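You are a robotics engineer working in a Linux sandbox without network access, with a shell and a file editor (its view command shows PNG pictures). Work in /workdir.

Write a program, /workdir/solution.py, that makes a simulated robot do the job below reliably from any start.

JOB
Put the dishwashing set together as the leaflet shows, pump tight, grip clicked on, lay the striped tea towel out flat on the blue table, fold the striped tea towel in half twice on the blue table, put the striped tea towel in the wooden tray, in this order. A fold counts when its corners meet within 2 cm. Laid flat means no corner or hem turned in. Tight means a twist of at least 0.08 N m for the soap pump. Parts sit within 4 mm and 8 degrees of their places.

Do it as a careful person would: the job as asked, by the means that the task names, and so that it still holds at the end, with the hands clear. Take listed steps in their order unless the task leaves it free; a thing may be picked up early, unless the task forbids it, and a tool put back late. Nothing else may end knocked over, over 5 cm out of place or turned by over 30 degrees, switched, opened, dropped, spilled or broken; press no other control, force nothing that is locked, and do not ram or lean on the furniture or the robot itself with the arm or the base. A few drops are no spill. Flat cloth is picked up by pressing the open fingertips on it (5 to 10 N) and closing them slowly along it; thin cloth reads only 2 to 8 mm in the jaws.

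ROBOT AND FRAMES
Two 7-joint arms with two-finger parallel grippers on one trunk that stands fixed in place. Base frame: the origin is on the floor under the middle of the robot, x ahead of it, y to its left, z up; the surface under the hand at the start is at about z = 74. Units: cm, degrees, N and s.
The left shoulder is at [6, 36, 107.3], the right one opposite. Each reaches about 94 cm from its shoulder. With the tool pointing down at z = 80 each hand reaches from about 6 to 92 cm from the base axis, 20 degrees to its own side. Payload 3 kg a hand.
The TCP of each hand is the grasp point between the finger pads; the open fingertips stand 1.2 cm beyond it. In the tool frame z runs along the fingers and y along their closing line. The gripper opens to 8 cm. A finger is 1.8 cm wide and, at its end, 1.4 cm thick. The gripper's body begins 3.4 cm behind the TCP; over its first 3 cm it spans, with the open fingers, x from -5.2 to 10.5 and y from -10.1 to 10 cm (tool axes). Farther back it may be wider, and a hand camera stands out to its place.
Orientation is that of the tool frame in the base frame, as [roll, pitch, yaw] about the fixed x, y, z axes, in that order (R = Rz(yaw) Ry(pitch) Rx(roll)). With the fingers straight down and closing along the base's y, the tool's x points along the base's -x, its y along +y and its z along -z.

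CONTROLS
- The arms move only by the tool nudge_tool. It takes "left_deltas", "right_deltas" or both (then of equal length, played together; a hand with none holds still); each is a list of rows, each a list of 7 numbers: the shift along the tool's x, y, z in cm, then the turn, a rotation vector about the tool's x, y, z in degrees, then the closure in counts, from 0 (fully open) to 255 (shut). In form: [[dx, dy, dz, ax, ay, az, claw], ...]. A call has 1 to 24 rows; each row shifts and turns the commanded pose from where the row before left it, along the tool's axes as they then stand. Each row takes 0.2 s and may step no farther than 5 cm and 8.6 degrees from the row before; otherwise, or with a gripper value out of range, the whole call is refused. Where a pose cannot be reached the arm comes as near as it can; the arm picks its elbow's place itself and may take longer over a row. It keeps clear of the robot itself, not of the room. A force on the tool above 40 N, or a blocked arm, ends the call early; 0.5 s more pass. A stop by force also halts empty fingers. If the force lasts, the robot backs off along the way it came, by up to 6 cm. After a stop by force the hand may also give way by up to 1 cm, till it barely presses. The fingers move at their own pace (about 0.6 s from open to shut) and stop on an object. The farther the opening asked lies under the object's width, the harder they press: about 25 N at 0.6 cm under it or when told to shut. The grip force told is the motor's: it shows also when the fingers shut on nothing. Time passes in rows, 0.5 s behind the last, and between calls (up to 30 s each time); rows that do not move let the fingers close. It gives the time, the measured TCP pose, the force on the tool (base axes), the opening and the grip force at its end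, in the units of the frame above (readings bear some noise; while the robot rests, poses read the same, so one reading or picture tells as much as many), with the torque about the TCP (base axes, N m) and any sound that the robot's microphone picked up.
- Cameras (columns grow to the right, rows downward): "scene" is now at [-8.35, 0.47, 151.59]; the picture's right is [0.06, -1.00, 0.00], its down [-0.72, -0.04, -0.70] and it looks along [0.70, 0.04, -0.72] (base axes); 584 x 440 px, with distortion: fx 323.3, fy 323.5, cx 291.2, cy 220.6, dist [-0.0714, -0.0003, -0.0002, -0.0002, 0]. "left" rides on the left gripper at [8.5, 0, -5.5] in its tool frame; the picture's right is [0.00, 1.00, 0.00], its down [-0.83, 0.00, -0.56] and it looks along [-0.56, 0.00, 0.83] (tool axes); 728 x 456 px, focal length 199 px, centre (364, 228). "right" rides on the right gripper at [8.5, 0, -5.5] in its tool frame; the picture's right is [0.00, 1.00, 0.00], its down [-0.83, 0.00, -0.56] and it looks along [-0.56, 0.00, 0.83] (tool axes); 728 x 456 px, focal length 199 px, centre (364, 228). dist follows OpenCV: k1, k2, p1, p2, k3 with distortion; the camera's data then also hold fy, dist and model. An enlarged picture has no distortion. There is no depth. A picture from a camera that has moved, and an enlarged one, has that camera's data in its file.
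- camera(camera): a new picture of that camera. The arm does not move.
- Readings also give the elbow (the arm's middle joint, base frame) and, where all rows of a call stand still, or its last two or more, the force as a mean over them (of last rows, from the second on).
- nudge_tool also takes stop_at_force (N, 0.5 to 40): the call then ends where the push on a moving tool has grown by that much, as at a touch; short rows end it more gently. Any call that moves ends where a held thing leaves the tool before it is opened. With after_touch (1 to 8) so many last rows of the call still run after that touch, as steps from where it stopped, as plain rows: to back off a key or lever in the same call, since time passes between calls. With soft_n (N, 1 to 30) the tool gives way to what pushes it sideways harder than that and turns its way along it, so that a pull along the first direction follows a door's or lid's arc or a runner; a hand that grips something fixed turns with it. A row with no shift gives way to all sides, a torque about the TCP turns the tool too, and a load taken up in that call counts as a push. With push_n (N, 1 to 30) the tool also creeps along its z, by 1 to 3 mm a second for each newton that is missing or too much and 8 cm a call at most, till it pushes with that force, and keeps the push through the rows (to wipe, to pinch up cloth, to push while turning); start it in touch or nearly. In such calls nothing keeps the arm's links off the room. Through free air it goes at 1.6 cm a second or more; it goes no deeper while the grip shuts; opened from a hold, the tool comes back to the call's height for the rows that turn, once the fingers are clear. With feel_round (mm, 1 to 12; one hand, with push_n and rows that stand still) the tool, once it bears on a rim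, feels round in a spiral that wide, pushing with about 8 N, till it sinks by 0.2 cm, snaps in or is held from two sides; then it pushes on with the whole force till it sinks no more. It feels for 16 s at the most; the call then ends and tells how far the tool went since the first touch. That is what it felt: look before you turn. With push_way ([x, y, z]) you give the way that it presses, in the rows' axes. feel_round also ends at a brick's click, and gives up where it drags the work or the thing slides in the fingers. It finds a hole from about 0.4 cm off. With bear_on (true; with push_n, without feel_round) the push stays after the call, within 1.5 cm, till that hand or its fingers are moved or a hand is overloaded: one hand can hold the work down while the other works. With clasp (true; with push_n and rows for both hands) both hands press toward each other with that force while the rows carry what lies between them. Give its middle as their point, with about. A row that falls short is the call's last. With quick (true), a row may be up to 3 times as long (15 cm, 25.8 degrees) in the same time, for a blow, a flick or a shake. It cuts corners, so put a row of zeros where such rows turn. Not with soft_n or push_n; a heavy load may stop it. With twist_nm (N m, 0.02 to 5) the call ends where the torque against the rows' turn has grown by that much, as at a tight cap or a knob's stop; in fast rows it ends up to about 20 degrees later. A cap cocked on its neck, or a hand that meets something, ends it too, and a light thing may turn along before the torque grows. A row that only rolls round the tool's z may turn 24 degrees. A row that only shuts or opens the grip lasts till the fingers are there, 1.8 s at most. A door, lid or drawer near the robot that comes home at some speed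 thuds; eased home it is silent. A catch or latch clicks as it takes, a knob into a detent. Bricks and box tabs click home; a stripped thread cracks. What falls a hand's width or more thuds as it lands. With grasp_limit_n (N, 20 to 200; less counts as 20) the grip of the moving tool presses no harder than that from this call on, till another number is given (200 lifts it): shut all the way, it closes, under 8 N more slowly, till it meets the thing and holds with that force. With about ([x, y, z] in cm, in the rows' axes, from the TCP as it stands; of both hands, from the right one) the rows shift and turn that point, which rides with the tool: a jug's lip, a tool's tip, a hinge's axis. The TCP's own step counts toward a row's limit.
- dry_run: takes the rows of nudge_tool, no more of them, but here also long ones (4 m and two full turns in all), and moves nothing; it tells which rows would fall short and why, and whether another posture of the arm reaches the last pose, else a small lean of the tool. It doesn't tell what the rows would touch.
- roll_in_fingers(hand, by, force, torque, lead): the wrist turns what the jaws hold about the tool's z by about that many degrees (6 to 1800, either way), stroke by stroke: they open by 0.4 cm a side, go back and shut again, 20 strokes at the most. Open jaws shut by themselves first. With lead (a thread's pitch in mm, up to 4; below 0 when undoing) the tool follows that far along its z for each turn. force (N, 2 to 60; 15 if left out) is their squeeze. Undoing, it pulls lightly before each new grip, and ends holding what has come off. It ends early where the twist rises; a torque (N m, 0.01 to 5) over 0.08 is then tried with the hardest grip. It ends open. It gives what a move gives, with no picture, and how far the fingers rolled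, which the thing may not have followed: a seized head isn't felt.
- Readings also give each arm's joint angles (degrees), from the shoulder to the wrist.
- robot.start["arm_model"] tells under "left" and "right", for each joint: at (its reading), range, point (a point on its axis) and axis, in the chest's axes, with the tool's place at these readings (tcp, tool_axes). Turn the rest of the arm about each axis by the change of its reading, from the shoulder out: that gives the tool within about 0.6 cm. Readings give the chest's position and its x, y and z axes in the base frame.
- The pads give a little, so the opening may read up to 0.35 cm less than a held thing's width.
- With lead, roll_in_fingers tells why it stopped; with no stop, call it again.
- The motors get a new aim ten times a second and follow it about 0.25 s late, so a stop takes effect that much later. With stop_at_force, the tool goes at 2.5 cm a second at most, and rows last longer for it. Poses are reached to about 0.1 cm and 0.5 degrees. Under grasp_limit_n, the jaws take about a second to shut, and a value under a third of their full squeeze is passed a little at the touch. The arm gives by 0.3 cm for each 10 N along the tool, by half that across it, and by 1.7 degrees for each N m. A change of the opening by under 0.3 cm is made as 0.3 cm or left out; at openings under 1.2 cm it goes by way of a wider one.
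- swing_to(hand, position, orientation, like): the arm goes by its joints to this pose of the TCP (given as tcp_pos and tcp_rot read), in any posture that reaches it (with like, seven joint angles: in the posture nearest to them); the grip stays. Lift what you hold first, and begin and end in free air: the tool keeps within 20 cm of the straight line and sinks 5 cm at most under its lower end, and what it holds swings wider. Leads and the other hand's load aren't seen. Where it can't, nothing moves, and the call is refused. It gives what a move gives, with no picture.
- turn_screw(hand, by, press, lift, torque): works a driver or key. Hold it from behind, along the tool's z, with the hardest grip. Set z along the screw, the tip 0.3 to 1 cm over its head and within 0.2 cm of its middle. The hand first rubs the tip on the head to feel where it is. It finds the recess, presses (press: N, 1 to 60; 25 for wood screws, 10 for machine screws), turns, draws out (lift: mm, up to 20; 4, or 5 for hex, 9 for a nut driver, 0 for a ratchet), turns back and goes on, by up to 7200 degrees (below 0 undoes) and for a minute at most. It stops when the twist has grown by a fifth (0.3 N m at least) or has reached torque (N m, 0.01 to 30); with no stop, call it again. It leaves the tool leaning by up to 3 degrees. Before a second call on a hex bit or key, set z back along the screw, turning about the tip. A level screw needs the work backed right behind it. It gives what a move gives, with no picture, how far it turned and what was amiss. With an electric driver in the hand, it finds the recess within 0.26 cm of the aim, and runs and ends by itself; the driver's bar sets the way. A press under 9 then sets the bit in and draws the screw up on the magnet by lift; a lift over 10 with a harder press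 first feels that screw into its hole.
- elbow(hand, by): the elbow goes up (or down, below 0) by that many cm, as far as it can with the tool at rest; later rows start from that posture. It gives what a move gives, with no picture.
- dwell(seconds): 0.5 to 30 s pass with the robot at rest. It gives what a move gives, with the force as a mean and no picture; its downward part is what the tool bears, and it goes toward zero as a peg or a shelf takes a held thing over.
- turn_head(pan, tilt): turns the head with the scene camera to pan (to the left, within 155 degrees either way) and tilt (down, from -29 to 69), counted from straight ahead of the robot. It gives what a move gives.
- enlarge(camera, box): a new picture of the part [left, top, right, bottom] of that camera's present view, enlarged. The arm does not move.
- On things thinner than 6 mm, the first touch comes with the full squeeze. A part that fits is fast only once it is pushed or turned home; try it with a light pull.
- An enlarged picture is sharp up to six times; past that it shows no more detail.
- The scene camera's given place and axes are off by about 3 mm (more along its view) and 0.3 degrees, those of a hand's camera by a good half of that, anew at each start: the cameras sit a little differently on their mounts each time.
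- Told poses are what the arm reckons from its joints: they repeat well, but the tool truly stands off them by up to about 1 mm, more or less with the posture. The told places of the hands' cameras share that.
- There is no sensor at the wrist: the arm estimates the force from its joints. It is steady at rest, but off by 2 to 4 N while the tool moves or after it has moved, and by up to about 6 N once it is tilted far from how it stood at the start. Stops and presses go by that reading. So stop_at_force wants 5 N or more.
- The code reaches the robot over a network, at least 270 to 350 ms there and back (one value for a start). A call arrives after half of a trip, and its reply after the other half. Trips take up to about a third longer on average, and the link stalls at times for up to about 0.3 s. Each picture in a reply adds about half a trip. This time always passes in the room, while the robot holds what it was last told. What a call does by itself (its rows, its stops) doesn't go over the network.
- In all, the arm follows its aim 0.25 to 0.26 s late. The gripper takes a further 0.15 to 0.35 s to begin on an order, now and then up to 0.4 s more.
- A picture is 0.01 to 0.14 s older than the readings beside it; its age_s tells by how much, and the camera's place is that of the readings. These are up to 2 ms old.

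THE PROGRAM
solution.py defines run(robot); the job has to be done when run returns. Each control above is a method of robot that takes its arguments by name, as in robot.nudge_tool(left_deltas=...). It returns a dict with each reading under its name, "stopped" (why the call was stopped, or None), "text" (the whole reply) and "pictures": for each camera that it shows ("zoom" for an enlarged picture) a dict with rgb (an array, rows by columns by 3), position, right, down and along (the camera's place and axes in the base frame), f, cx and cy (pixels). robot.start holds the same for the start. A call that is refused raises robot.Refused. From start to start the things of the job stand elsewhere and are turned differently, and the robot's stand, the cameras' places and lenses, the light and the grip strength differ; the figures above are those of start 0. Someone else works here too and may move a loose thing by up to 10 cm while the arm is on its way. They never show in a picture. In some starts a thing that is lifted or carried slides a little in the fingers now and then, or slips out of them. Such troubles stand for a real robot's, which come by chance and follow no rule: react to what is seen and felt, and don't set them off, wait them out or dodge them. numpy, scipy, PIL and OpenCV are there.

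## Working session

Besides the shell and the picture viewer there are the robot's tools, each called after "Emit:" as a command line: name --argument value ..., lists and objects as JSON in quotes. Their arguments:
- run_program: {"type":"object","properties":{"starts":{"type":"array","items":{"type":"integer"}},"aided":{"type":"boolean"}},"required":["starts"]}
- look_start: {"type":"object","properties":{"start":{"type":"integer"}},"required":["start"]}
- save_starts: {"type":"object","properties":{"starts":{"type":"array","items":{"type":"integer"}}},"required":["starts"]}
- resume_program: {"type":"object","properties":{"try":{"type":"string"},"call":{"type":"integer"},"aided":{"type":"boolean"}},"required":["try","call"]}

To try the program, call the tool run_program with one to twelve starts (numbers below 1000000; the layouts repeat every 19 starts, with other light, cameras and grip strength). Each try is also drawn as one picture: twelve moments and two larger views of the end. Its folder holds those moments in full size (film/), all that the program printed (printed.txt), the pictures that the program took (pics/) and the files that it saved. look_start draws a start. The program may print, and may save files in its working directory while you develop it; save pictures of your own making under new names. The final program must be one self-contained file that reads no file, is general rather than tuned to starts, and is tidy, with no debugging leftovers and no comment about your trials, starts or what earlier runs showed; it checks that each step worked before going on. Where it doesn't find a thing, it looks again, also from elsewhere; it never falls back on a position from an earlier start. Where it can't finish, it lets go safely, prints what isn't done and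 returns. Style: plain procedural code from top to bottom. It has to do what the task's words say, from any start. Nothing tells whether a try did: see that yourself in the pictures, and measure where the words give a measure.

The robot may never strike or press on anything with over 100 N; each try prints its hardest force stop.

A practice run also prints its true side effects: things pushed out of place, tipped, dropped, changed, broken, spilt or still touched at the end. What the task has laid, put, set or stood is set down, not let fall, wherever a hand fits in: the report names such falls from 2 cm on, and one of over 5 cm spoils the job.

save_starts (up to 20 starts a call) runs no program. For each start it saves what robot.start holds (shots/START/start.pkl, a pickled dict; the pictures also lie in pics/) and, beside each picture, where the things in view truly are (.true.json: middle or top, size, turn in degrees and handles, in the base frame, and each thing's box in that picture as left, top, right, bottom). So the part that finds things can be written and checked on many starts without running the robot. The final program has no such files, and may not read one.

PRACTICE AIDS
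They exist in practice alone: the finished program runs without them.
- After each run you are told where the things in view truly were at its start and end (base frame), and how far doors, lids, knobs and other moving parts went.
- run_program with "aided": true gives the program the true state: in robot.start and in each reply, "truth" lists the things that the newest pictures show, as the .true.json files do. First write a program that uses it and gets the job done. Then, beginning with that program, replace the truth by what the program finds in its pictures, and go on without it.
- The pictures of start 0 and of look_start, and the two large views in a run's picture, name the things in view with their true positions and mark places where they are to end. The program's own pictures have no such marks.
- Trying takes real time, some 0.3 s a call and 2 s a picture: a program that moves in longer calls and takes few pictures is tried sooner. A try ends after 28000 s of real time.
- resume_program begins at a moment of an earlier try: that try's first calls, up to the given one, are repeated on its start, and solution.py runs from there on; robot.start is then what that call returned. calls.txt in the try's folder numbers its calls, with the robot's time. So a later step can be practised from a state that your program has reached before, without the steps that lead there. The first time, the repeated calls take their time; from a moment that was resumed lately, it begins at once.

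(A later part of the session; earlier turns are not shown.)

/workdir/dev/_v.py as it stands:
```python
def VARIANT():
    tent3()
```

View /workdir/v.png

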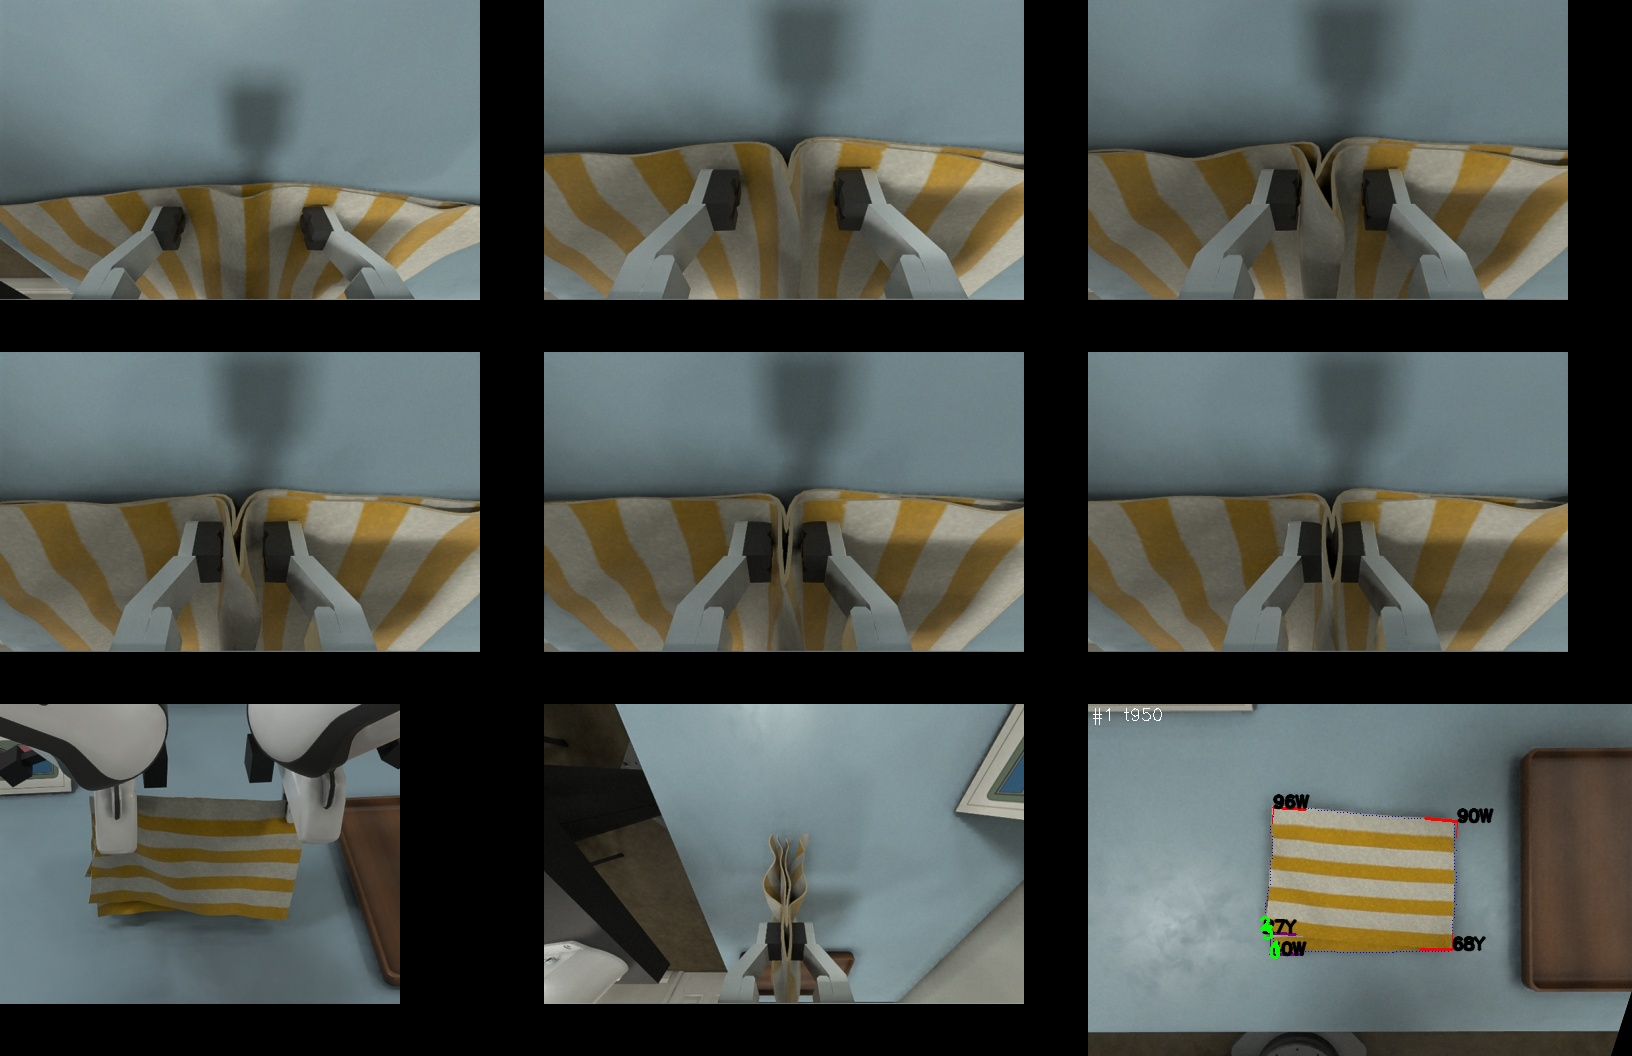

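```bash
cd /workdir
cat dev/e22.py; cat var.sh; cat sn.sh; wc -l src/*.py
```

```text
def pic(n,h='left'):
    v=look(h); cv2.imwrite('snap9%02d.jpg'%n,cv2.resize(v['rgb'][:,:,::-1],(480,300),interpolation=cv2.INTER_AREA)); return v
def side_shot(n,c,r=9):
    v=look('scene',np.array(c),r); cv2.imwrite('snap9%02d.jpg'%n,cv2.resize(v['rgb'][:,:,::-1],(400,300),interpolation=cv2.INTER_AREA))
def spread_of():
    c=np.array(tr('striped tea towel')[0]['own_corners']); return 'MAXD %.2f'%max(np.linalg.norm(a-b) for a in c for b in c)
def turned(pose,angle): return shift(*pose[:3,3])@turn(z=angle)@shift(*-pose[:3,3])@pose
def glide(goals,widths,**o):
    rows={h+'_deltas':[[*row[:6],claw_for(w)] for row,w in zip(rows_for(h,between(h,tool(h),g,count=len(widths))),widths)] for h,g in goals.items()}
    state['claw'].update(dict.fromkeys(goals,claw_for(widths[-1])))
    return command('nudge_tool',**rows,grasp_limit_n=200,**o)['stopped']
def level(pose,h): return raised(pose,tool(h)[2,3]-pose[2,3])
def graze(poses,gap=0.02):
    for h,p in poses.items():
        state['claw'][h]=0; travel(h,raised(p,5))
    move_both({h:raised(p,1) for h,p in poses.items()},step=2.0)
    for h,p in poses.items():
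        s=move(h,raised(p,-0.6),step=0.15,stop_at_force=6); st('touch '+(s or '')[:30],h); z=tool(h)[2,3]
        move(h,raised(tool(h),gap)); st('eased',h)
def carry(Q,dx,h,dy=0,step=2.5):
    carry_cloth({k:leaning(k,shift(dx,dy,h)@p) for k,p in Q.items()},step=step); say('  at',h,fmt(tool('left')[:3,3],1),fmt(state['reading']['left_contact_force'],1),tow())
def to_tray(chart,s=2.6,force=5):
    o=oblong(chart); say('oblong',fmt(o,1),fmt(sides_of(o),1)); k=np.argmax(o[:,0]-o[:,1]); C=o[k]
    d=unit(unit(o[k-1]-C)+unit(o[(k+1)%4]-C)); stand_back('left')
    p=plan_pinch('right',C+s*d,np.array([-d[1],d[0]]),-d,8); say(fmt(pose_numbers('right',p.pose),1))
    holding['right']=p; graze({'right':p.pose}); pic(60,'right')
    Q=shift(*2*d)@p.pose; glide({'right':level(Q,'right')},np.linspace(8,0,15)[1:]); glide({'right':tool('right')},[0]); say('shut',opening('right'),tow()); pic(61,'right')
    base=shift(*-Q[:2,3])@Q; h0=heading(C-o[k-2])
    for n,(depth,width,height,hd) in enumerate(((24,6,2.5,-35),(32,0,4,-38),(35,-11,4.5,-58),(28,-19,4.5,-93),(19,-20,3.5,-125),(11.4,-16.5,2.0,-148))):
        carry_cloth({'right':leaning('right',shift(*spot(depth,width)[:2],height)@turn(z=hd-h0)@base)},step=1.5)
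        say('  at',depth,width,'heading %.0f'%heading(tool('right')[:2,3]-own().mean(0)),spread_of(),tow())
        if n in(1,2,3,5): side_shot(62+n,spot(22,-3),26)
    glide({'right':raised(tool('right'),-0.8)},[0,0]); glide({'right':tool('right')},[4.5]); holding.clear()
    move_both({'right':raised(tool('right'),10)},step=2); say(spread_of(),tow()); see_towel('right',1.2); say(tr('striped tea towel'),tr('wooden tray'))
def first_fold(lead=0.1):
    global UNDER_HALF_LEAD
    UNDER_HALF_LEAD=lead; chart,tips=see_towel(); fold_across(flat_corners(chart,tips))
def run(robot):
    setup(robot,[0.06,-0.03,-0.42]); world['things']['leaflet']=shift(80,23,74); SNAP.clear(); world['towel']=np.zeros((0,3))
    VARIANT()
def rel():
    c=np.array(tr('striped tea towel')[0]['own_corners']); return 'rel '+' '.join(fmt(q-c[0],1) for q in c[1:])+' '+spread_of()

def draws(c0,line):
    c=own(); d=c-c0
    return 'draw B near %.1f far %.1f  T near %.1f far %.1f  dy %s'%(d[0,0],-d[1,0],d[3,0],-d[2,0],fmt(d[:,1],1))
def land(Q,size=15.5,gather=3.5,dy=0,end=24.2):
    f=world['table'][0][0]; x0=np.mean([q[0,3] for q in Q.values()])
    at=lambda x,h:{k:leaning(k,shift(f+x-x0,dy,TOUCHING+h-q[2,3])@q) for k,q in Q.items()}
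    carry_cloth(at(x0-f,16),step=2.0); c=np.array(tr('striped tea towel')[0]['own_corners']); L=tool('left')[:3,3]
    say('HANG drop',fmt(L[2]-c[:,2],1),'dx',fmt(c[:,0]-L[0],1),'dy',fmt(c[:,1]-L[1],1),opening('left'),opening('right')); side_shot(50,[x0,-12,84],16); close_up(51,r=9)
    for x,h in ((-3.5,17),(-3.5,9),(8,3),(end-3.2,2.5),(end,1)):
        carry_cloth(at(x,h),step=2.0); say('  at',x,h,tow())
    release('left','right',wipe=np.array([4.5,0])); say(rel(),tow())
    return see_towel()[0]
def bd(w=7,push=3.8,hover=0.6,inset=2.0,at=3.5,lift=0.5,wide=8):
    o=oblong(see_towel()[0]); say('oblong',fmt(o,1)); c0=own()
    for h in OTHER: stand_back(h)
    left,right=short_ends(o); line=unit(right-left); across=np.array([-line[1],line[0]]); half=sides_of(o)[1]/2-0.5
    R=plan_pinch('right',right-2.2*line,across,line,w); L=plan_pinch('left',left+(inset+0.3)*line,across,-line,wide)
    holding.update(left=L,right=R); press_on({'right':R.pose},w,8)
    press_along({'right':(0,0,0)},np.linspace(w,0,9)[1:],8); move('right',raised(tool('right'),lift)); say('crease',opening('right'),draws(c0,line)); side_shot(0,[*o.mean(0),75],18)
    for n,side in enumerate((-1,1)):
        start=shift(*(side*(half+1.5+1.2)*across+(at-inset)*line))@L.pose
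        if n==0: start=shift(x=max(0,world['table'][0][0]-0.7-start[0,3]))@start
        state['claw']['left']=255; travel('left',raised(start,6)); move('left',raised(start,1),step=2); move('left',raised(start,-0.6),step=0.15,stop_at_force=6); st('touch','left')
        goal=level(shift(*(side*(half+1.5-push)*across+(at-inset)*line))@L.pose,'left')
        s=move('left',raised(goal,0.02),step=0.4); say('pushed',s,state['reading']['left_contact_force'],draws(c0,line))
        move('left',shift(*0.7*side*across,0.3)@tool('left'),shift(*0.7*side*across,7)@tool('left'),step=2); say('  off',draws(c0,line)); side_shot(1+n,[*o.mean(0),75],18)
    state['claw']['left']=claw_for(wide); move('left',raised(L.pose,7)); pic(3); move('left',raised(L.pose,0.25+hover),step=1.5); pic(4); say('down',draws(c0,line))
    glide({'left':tool('left')},np.linspace(wide,2,5)[1:]); say('half',opening('left'),draws(c0,line)); pic(5)
    glide({'left':tool('left')},[1,0]); say('shut',opening('left'),draws(c0,line)); pic(6)
    return land({h:tool(h) for h in OTHER},dy=spot(0,8)[1]-right[1])
def vertex(pair):
    c=own()[list(pair)]; m=c.mean(0); d=np.linalg.norm(c[0]-c[1])/2
    return m+[0,np.sqrt(max(15.5**2-d*d,0))]
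def peek(n,c,yaw=-90,back=9,height=3):
    move('left',pointing_down([c[0],c[1]+back,TOUCHING+height],yaw,15)); v=look('left',np.r_[c[0],c[1]-3,75.5],9)
    cv2.imwrite('snap9%02d.jpg'%n,cv2.resize(v['rgb'][:,:,::-1],(480,300),interpolation=cv2.INTER_AREA))
def tent(w=7,lifts=(4,8,11),hover=0.3,inset=3.0,wide=6,pull=0):
    o=oblong(see_towel()[0]); say('oblong',fmt(o,1)); c0=own()
    for h in OTHER: stand_back(h)
    left,right=short_ends(o); line=unit(right-left); across=np.array([-line[1],line[0]])
    R=plan_pinch('right',right-2.2*line,across,line,w); L=plan_pinch('left',left+(inset+0.3)*line,across,-line,wide)
    holding.update(left=L,right=R); press_on({'right':R.pose},w,8)
    press_along({'right':(0,0,0)},np.linspace(w,0,9)[1:],8); say('crease',opening('right'),draws(c0,line))
    state['claw']['left']=claw_for(wide); travel('left',shift(0,9,8)@L.pose)
    for n,h in enumerate(lifts):
        move('right',shift(0,pull*h,h)@R.pose,step=1.0); say('lift',h,draws(c0,line),'vertex B',fmt(vertex((0,1)),1),'T',fmt(vertex((2,3)),1),tow())
        side_shot(10*n,[*o.mean(0),77],18); peek(10*n+1,left)
    v=(vertex((0,1))+vertex((2,3)))/2; goal=shift(0,min(v[1],left[1])-left[1],0)@L.pose
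    move('left',raised(goal,8)); pic(40); move('left',raised(goal,0.25+hover),step=1.0); pic(41); say('down',fmt(goal[:2,3],1),draws(c0,line),state['reading']['left_contact_force'])
    glide({'left':tool('left')},np.linspace(wide,2,5)[1:]); say('half',opening('left'),draws(c0,line)); pic(42)
    glide({'left':tool('left')},[1,0]); say('shut',opening('left'),draws(c0,line)); pic(43)
    Q={h:tool(h) for h in OTHER}; span=np.linalg.norm(Q['left'][:3,3]-Q['right'][:3,3]); say('span',span)
    Q['right']=shift(0,Q['left'][1,3]-span-Q['right'][1,3]+0.2,0)@Q['right']
    return land(Q,dy=spot(0,8)[1]-right[1])
def tent2(w=7,lift=6,inset=3.0,wide=5,force=5,n=8):
    o=oblong(see_towel()[0]); say('oblong',fmt(o,1)); c0=own()
    for h in OTHER: stand_back(h)
    left,right=short_ends(o); line=unit(right-left); across=np.array([-line[1],line[0]])
    R=plan_pinch('right',right-2.2*line,across,line,w); L=plan_pinch('left',left+(inset+0.3+0.12*lift)*line,across,-line,wide)
    holding.update(left=L,right=R); press_on({'right':R.pose},w,8)
    press_along({'right':(0,0,0)},np.linspace(w,0,9)[1:],8); say('crease',opening('right'),draws(c0,line))
    state['claw']['left']=claw_for(wide); travel('left',raised(L.pose,8))
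    move('right',raised(R.pose,lift),step=1.0); say('lift',draws(c0,line)); move('left',raised(L.pose,3.5)); pic(1)
    move('left',raised(L.pose,0.2),step=0.5,stop_at_force=6); press_along({'left':(0,0,0)},[wide]*4,force); st('down','left'); say(draws(c0,line)); pic(2)
    rows=[[0.1*(-1)**k,0,0,0,0,0,claw_for(x)] for k,x in enumerate(np.linspace(wide,0,n+1)[1:])]+[[0,0,0,0,0,0,255]]; state['claw']['left']=255
    command('nudge_tool',left_deltas=rows,push_n=force,grasp_limit_n=200); say('shut',opening('left'),draws(c0,line)); pic(3)
    Q={h:tool(h) for h in OTHER}; span=np.linalg.norm(Q['left'][:3,3]-Q['right'][:3,3]); say('span',span)
    Q['right']=shift(0,Q['left'][1,3]-span-Q['right'][1,3]+0.2,0)@Q['right']
    return land(Q,dy=spot(0,8)[1]-right[1])
def close_up(n,h='left',r=5):
    v=look(h,apply(tool(h),[1.5,0,0.3]),r); cv2.imwrite('snap9%02d.jpg'%n,cv2.resize(v['rgb'][:,:,::-1],(480,300),interpolation=cv2.INTER_AREA))
def tent3(w=7,lift=5,inset=2.3,wide=7,force=5,stops=(4,2.6,1.8,1.2,0),shots=True,landing=True):
    o=oblong(see_towel()[0]); say('oblong',fmt(o,1)); c0=own()
    for h in OTHER: stand_back(h)
    left,right=short_ends(o); line=unit(right-left); across=np.array([-line[1],line[0]])
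    R=plan_pinch('right',right-2.2*line,across,line,w); L=plan_pinch('left',left+(inset+0.3+0.12*lift)*line,across,-line,wide)
    holding.update(left=L,right=R); press_on({'right':R.pose},w,8)
    press_along({'right':(0,0,0)},np.linspace(w,0,9)[1:],8); say('crease',opening('right'),draws(c0,line))
    state['claw']['left']=claw_for(wide); travel('left',raised(L.pose,8))
    move('right',raised(R.pose,lift),step=1.0); say('lift',draws(c0,line)); move('left',raised(L.pose,2.5))
    move('left',raised(L.pose,0.2),step=0.5,stop_at_force=6); press_along({'left':(0,0,0)},[wide]*4,force); st('down','left'); say(draws(c0,line)); close_up(0,r=7)
    for n,(a,b) in enumerate(zip((wide,*stops),stops)):
        rows=[[0,0,0,0,0,0,claw_for(x)] for x in np.linspace(a,b,max(int((a-b)/0.9),1)+1)[1:]]; state['claw']['left']=claw_for(b)
        command('nudge_tool',left_deltas=rows,push_n=force,grasp_limit_n=200); say('w',opening('left'),fmt(tool('left')[:3,3]),draws(c0,line))
        if shots: close_up(1+n)
    Q={h:tool(h) for h in OTHER}; span=np.linalg.norm(Q['left'][:3,3]-Q['right'][:3,3]); say('span',span)
    Q['right']=shift(0,Q['left'][1,3]-span-Q['right'][1,3]+0.2,0)@Q['right']
    return land(Q,dy=spot(0,8)[1]-right[1])
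#!/bin/bash
# var.sh EXPERIMENT 'python statement'
cd /workdir; printf 'def VARIANT():\n    %s\n' "$2" > dev/_v.py; ./mk.sh a-k dev/aid.py dev/towel.py dev/x.py dev/$1.py dev/_v.py
#!/bin/bash
# sn.sh RUN [cols scale]: log + sheet of snaps and charts
cd /workdir; d=$(ls -d runs/$1_start* | head -1); cut -c1-250 $d/log.txt; rm -f v.png
python -c "
from tools import *
import glob
sheet(sorted(glob.glob('$d/snap*.jpg'))+sorted(glob.glob('$d/chart*.jpg')),'v.png',${2:-3},${3:-1.0})"
  130 src/a_geom.py
   74 src/b_models.py
  112 src/c_fit.py
  178 src/c_gfind.py
  111 src/d_motion.py
   72 src/e_plan.py
   10 src/f_atowel.py
  165 src/f_look.py
  251 src/g_take.py
  294 src/h_set.py
  143 src/i_cloth.py
  293 src/j_spread.py
  133 src/k_fold.py
 1966 total
```

```bash
cd /workdir && cat src/k_fold.py src/i_cloth.py
```

```text
# ---------------------------------------------------------------- folding the towel and putting it away

ROUNDS = 24
UNDER_HALF_LEAD = 0.4


def short_ends(corners):
    """The middles of the towel's two ends: the left one, then the right one."""
    return np.array(sorted([(corners[1] + corners[2]) / 2, (corners[3] + corners[0]) / 2], key=lambda end: -end[1]))


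def drape(pinches, size, end, way):
    """The hands' poses that fold the towel at the pinches.

    They lift it till its halves hang back to back, and lay it down by drawing it along the way to the end.
    It comes down at a low slope, so that its hems are swept behind it.
    """
    middle = np.mean([pinch.pose[:2, 3] for pinch in pinches.values()], axis=0)
    hanging = (size - pinches["right"].width) / 2
    turned = turn(z=wrap(heading(way) - heading(pinches["right"].pose[:2, 1]), 180))
    stops = [(hanging + 8.5, hanging + 3), (hanging - 1.5, hanging - 2.5), (3, 2.5), (0, 1)]
    moves = [shift(z=hanging + 3)] + [shift(*end - short * way, height) @ turned @ shift(*-middle) for short, height in stops]
    return [{hand: leaning(hand, move @ pinch.pose) for hand, pinch in pinches.items()} for move in moves]


def fold(options, size, end, way):
    """Folds the towel with the first of the offered pinches with which the arms can follow."""
    def shortfall(pinches):
        stops = drape(pinches, size, end, way)
        return trial_shortfall([stops[0], {hand: pinch.pose for hand, pinch in pinches.items()}, *stops])

    for hand in OTHER:
        stand_back(hand)
    options = [pinches for pinches in options if all(pinches.values())]
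    if not options:
        raise Setback("the hands cannot get at the towel")
    pinches = min(options, key=shortfall)
    take_hold(pinches)
    for goals in drape(pinches, size, end, way):
        carry_cloth(goals, step=2.0)
    release(*pinches, wipe=(pinches["right"].width / 2 + 1.5) * way)


def fold_across(corners):
    """Lays the flat towel's ends on each other, with the crease to the right. The nearer hand may lean out of the way."""
    way = np.array([0, -1])
    near, far = sorted(corners.reshape(2, 2, 2).mean(1) - UNDER_HALF_LEAD * way, key=lambda edge: edge[0])
    line = unit(far - near)
    across = np.array([-line[1], line[0]])
    options = [{hand: plan_pinch(hand, far - 1.4 * line, across, line, 6),
                OTHER[hand]: plan_pinch(OTHER[hand], near + 1.5 * line, across, line, 6, best_tilt=tilt)}
               for tilt in (0, 12, 24, 36) for hand in sorted(OTHER, key=lambda hand: abs(SHOULDERS[hand][1] - far[1]))]
    fold(options, LENGTH, spot(WIDTH / 2 + 4, 11)[:2], way)


def fold_along(corners):
    """Lays the once folded towel's long edges on each other, and leaves it beside the tray."""
    way = np.array([1, 0])
    left, right = short_ends(corners) - UNDER_HALF_LEAD * way
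    line = unit(right - left)
    across = np.array([-line[1], line[0]])
    pinches = {"left": plan_pinch("left", left + 2 * line, across, -line, 7), "right": plan_pinch("right", right - 2 * line, across, line, 7)}
    fold([pinches], WIDTH, np.array([world["things"]["tray"][0, 3] + 4.2, spot(0, LENGTH / 4 + 7)[1]]), way)


def see_tray():
    """Notes where the tray is now."""
    stand_back("left")
    for offset in ((0, 0), (-6, 8), (6, -8)):
        x, y = middle_of("tray")[:2] + offset
        if find([look_down("right", x, y, 34)], "tray", around((x, y), 14)):
            return
    raise Setback("the tray was not found")


def put_in_tray(corners):
    """Takes the folded towel by its closed end and draws it over the rim into the tray."""
    stand_back("left")
    other, end = short_ends(corners)
    inward = unit(other - end)
    pinch = pinch_at_edge("right", end + 1.5 * inward, inward, np.array([-1, 0]), 5)
    take_hold({"right": pinch})
    tray, trailing = world["things"]["tray"], np.linalg.norm(other - tool("right")[:2, 3])
    way = np.sign(-tray[1, 1]) * tray[:2, 1]
    facing = shift(*-tool("right")[:2, 3]) @ raised(tool("right"), TOUCHING - tool("right")[2, 3])
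    for along, height in ((-15.5, 9), (-7, 9), (trailing - 12, 4), (trailing - 9.8, 1.5)):
        goal = shift(*tray[:2, 3] + along * way, height) @ turn(z=wrap(heading(way) - heading(-inward))) @ facing
        carry_cloth({"right": leaning("right", goal)}, step=1.5)
    press_along({"right": (0, 0, 0)}, [0] * 4, 5)
    press_along({"right": (0, -0.6 * pinch.slide, 0)}, np.linspace(0, 0.6 * pinch.width, 7)[1:], 5)
    release("right")


def lies_in_tray(chart):
    tray = world["things"]["tray"]
    return (np.abs((rim_points(chart) - tray[:2, 3]) @ tray[:2, :2]) < [14.3, 10.8]).all()


def do_towel(done):
    """Looks at the towel again and again, and each time takes the next step from how it lies. Notes the steps done."""
    world["towel"] = np.zeros((0, 3))
    tried, unsure = 0, True
    for _ in range(ROUNDS):
        try:
            if unsure or tried >= 2:
                unsure = False
                see_tray()
            chart, tips = see_towel("right" if tried == 3 else "left", 0.2 + 0.4 * tried)
            corners = flat_corners(chart, tips)
            if tried >= 2 and lies_folded(chart, WIDTH / 2):
                done.add("fold")
                if lies_in_tray(chart):
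                    done.add("tray")
                    return
                tried = 3
                put_in_tray(oblong(chart))
            elif tried >= 1 and lies_folded(chart, WIDTH):
                tried = 2
                fold_along(oblong(chart))
            elif corners is not None:
                done.add("flat")
                tried = 1
                fold_across(corners)
            else:
                done -= {"flat", "fold"}
                tried = 0
                if not lay_by_edge(chart, tips):
                    open_out(chart, tips)
        except Setback as setback:
            note("SETBACK", setback)
            unsure = True
            if holding:
                release(*holding)
# ---------------------------------------------------------------- seeing the towel

LENGTH, WIDTH = 45.0, 31.0
STRIPE_PERIOD, YELLOW_WIDTH = WIDTH / 8, 1.55
CELL = 0.2
CORNER_LIKE = 0.5

# The table from above, in cells from an origin: where the towel lies, and where it is yellow.
Chart = namedtuple("Chart", "origin cloth yellow")

# A tip of the towel's outline: how much it looks like a corner lying flat (0 to 1), the ways of its long and short
# edge, and whether its outermost stripe is yellow.
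Tip = namedtuple("Tip", "place score long short yellow")


def cloth_coloured(view, pixels):
    _, red, blue = np.moveaxis(sample(view["shades"], pixels), -1, 0)
    return (red - blue > 0.19) & (np.abs(red - 0.12 + 0.2 * blue) < 0.1) & inside(view, pixels)


def chart_of(view, height=0.2):
    (front, back), (right, left) = world["table"]
    grid = floor_grid((front, back), (right, left), CELL) + [0, 0, height]
    pixels = project(view, grid)
    light, _, blue = np.moveaxis(sample(view["shades"], pixels), -1, 0)
    hidden, tray = (sample(silhouette(view, things).astype(np.float32), pixels) > 0.5
                    for things in (bodies("tray") + view["blockers"], [(MODELS["tray"], world["things"]["tray"])]))
    cloth = cloth_coloured(view, pixels) & ~hidden
    yellow = ndimage.binary_opening(cloth & (blue < -0.72))
    cloth &= (ndimage.distance_transform_edt(~yellow) < 4.5 / CELL) & (~tray | (light > -0.4) | (blue < -0.6))
    labels, count = ndimage.label(ndimage.binary_opening(ndimage.binary_closing(cloth, iterations=2), iterations=2))
    largest = labels == 1 + np.bincount(labels[yellow], minlength=count + 2)[1:].argmax()
    cloth = ndimage.binary_fill_holes(ndimage.binary_closing(cloth) & ndimage.binary_dilation(largest, iterations=4))
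    return Chart(np.array([front, right]), cloth, yellow & cloth)


def read(chart, layer, points):
    cells = np.rint((points - chart.origin) / CELL).astype(int)
    return layer[np.clip(cells[..., 0], 0, layer.shape[0] - 1), np.clip(cells[..., 1], 0, layer.shape[1] - 1)]


def cloth_points(chart):
    return chart.origin + CELL * np.argwhere(chart.cloth)


def rim_points(chart):
    contours = cv2.findContours(chart.cloth.astype(np.uint8), cv2.RETR_EXTERNAL, cv2.CHAIN_APPROX_NONE)[0]
    return chart.origin + CELL * max(contours, key=cv2.contourArea)[:, 0, ::-1]


def patch(firsts, seconds):
    return np.stack(np.meshgrid(firsts, seconds), -1).reshape(-1, 2)


def as_corner(chart, place):
    """The corner that best matches the chart about this place."""
    places = place + patch(*[np.arange(-0.8, 0.9, 0.2)] * 2)
    axes = np.array([turn(z=angle)[:2, :2].T * [[1], [side]] for angle in range(0, 360, 5) for side in (1, -1)])
    along, off = np.arange(0.4, 4.2, 0.6), [-0.45, -1.0]
    inner = patch(along[::2], np.arange(0.35, 5.3, 0.45))

    def shown(layer, points):
        return read(chart, layer, places[:, None, None] + points @ axes)

    shape = (shown(chart.cloth, np.r_[patch(along, [0.35]), patch([0.35], along)]).mean(-1)
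             * (1 - shown(chart.cloth, patch(along, off)).mean(-1)) * (1 - shown(chart.cloth, patch(off, along)).mean(-1)))
    yellow = shown(chart.yellow, inner)
    patterns = [(inner[:, 1] + lead) % STRIPE_PERIOD < YELLOW_WIDTH for lead in (YELLOW_WIDTH, 0)]
    scores = np.array([shape * (yellow[..., pattern].mean(-1) - yellow[..., ~pattern].mean(-1)) for pattern in patterns])
    colour, where, which = np.unravel_index(scores.argmax(), scores.shape)
    return Tip(places[where], scores.max(), *axes[which], bool(colour))


def tips_of(chart):
    """The pointed places of the towel's outline, the best corners first."""
    rim = rim_points(chart)
    share = read(chart, ndimage.gaussian_filter(chart.cloth.astype(float), 1.5 / CELL), rim)
    pointed = (share == ndimage.minimum_filter1d(share, int(4 / CELL), mode="wrap")) & (share < 0.42)
    return sorted((as_corner(chart, place) for place in rim[pointed]), key=lambda tip: -tip.score)


def edge_run(chart, tip):
    """How far from the corner its long edge lies on top: so far its outermost stripe goes on unbroken."""
    steps = np.arange(1.5, LENGTH, 0.5)
    slope, bend = patch(np.arange(-0.25, 0.26, 0.02), np.arange(-0.012, 0.0121, 0.001)).T[..., None]
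    points = tip.place + steps[:, None] * tip.long + (0.9 + slope * steps + bend * steps ** 2)[..., None] * tip.short
    same = read(chart, chart.yellow if tip.yellow else chart.cloth & ~chart.yellow, points)
    return 1.5 + 0.5 * np.cumprod(same[:, 1:] | same[:, :-1], axis=1).sum(1).max()


def leads_to(chart, tip, place):
    """Whether the tip is a corner whose long edge lies on top and runs to the place."""
    offset = place - tip.place
    return (tip.score > CORNER_LIKE and LENGTH - 11 < np.linalg.norm(offset) < LENGTH + 2 and unit(offset) @ tip.long > 0.85
            and edge_run(chart, tip) > LENGTH / 2)


def oblong(chart):
    """The corners of the smallest rectangle round the towel, in turn, the first two on a side along the stripes."""
    corners = cv2.boxPoints(cv2.minAreaRect(rim_points(chart).astype(np.float32))).astype(float)
    points = cloth_points(chart)
    changes = [(read(chart, chart.yellow, points) != read(chart, chart.yellow, points + unit(corners[k + 1] - corners[k]))).mean()
               for k in (0, 1)]
    return np.roll(corners, -np.argmin(changes), axis=0)


def sides_of(corners):
    """The rectangle's size along and across the stripes."""
    return np.linalg.norm(np.diff(corners[:3], axis=0), axis=1)


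def spans(chart, corners):
    """The towel's size at many places between the corners: along the first side, and across it."""
    sizes = []
    for first, second, third, fourth in (corners, np.roll(corners, -1, 0)):
        margin = 2 / np.linalg.norm(fourth - first)
        shares = np.linspace(margin, 1 - margin, 12)[:, None]
        starts, ends = first + shares * (fourth - first), second + shares * (third - second)
        steps = np.arange(-4, np.linalg.norm(second - first) + 4, 0.1)[:, None, None]
        sizes.append(0.1 * read(chart, chart.cloth, starts + steps * unit(ends - starts)).sum(0))
    return sizes


def flat_corners(chart, tips):
    """The towel's own corners, in the order of oblong, if it lies flat with no corner or hem turned in; else None."""
    clear = [tip for tip in tips if tip.score > 0.75]
    if len(clear) < 4:
        return None
    clear = [min(clear, key=lambda tip: np.linalg.norm(tip.place - corner)) for corner in oblong(chart)]
    corners = np.array([tip.place for tip in clear])
    if sides_of(corners).min() < WIDTH / 2 or not clear[0].yellow == clear[1].yellow != clear[2].yellow == clear[3].yellow:
        return None
    lengths, widths = spans(chart, corners)
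    note("flat", fmt(lengths, 1), fmt(widths, 1))
    return corners if lengths.min() > LENGTH - 1.6 and widths.min() > WIDTH - 1.4 else None


def lies_folded(chart, width):
    """Whether the towel is half as long as when flat and that wide, with its layers even."""
    corners = oblong(chart)
    lengths, widths = spans(chart, corners)
    note("folded", fmt(sides_of(corners), 1), fmt(lengths, 1), fmt(widths, 1))
    excess = sides_of(corners) - [LENGTH / 2, width]
    return excess.max() < 2.5 and np.median(lengths) > LENGTH / 2 - 2.5 and np.median(widths) > width - 2
```

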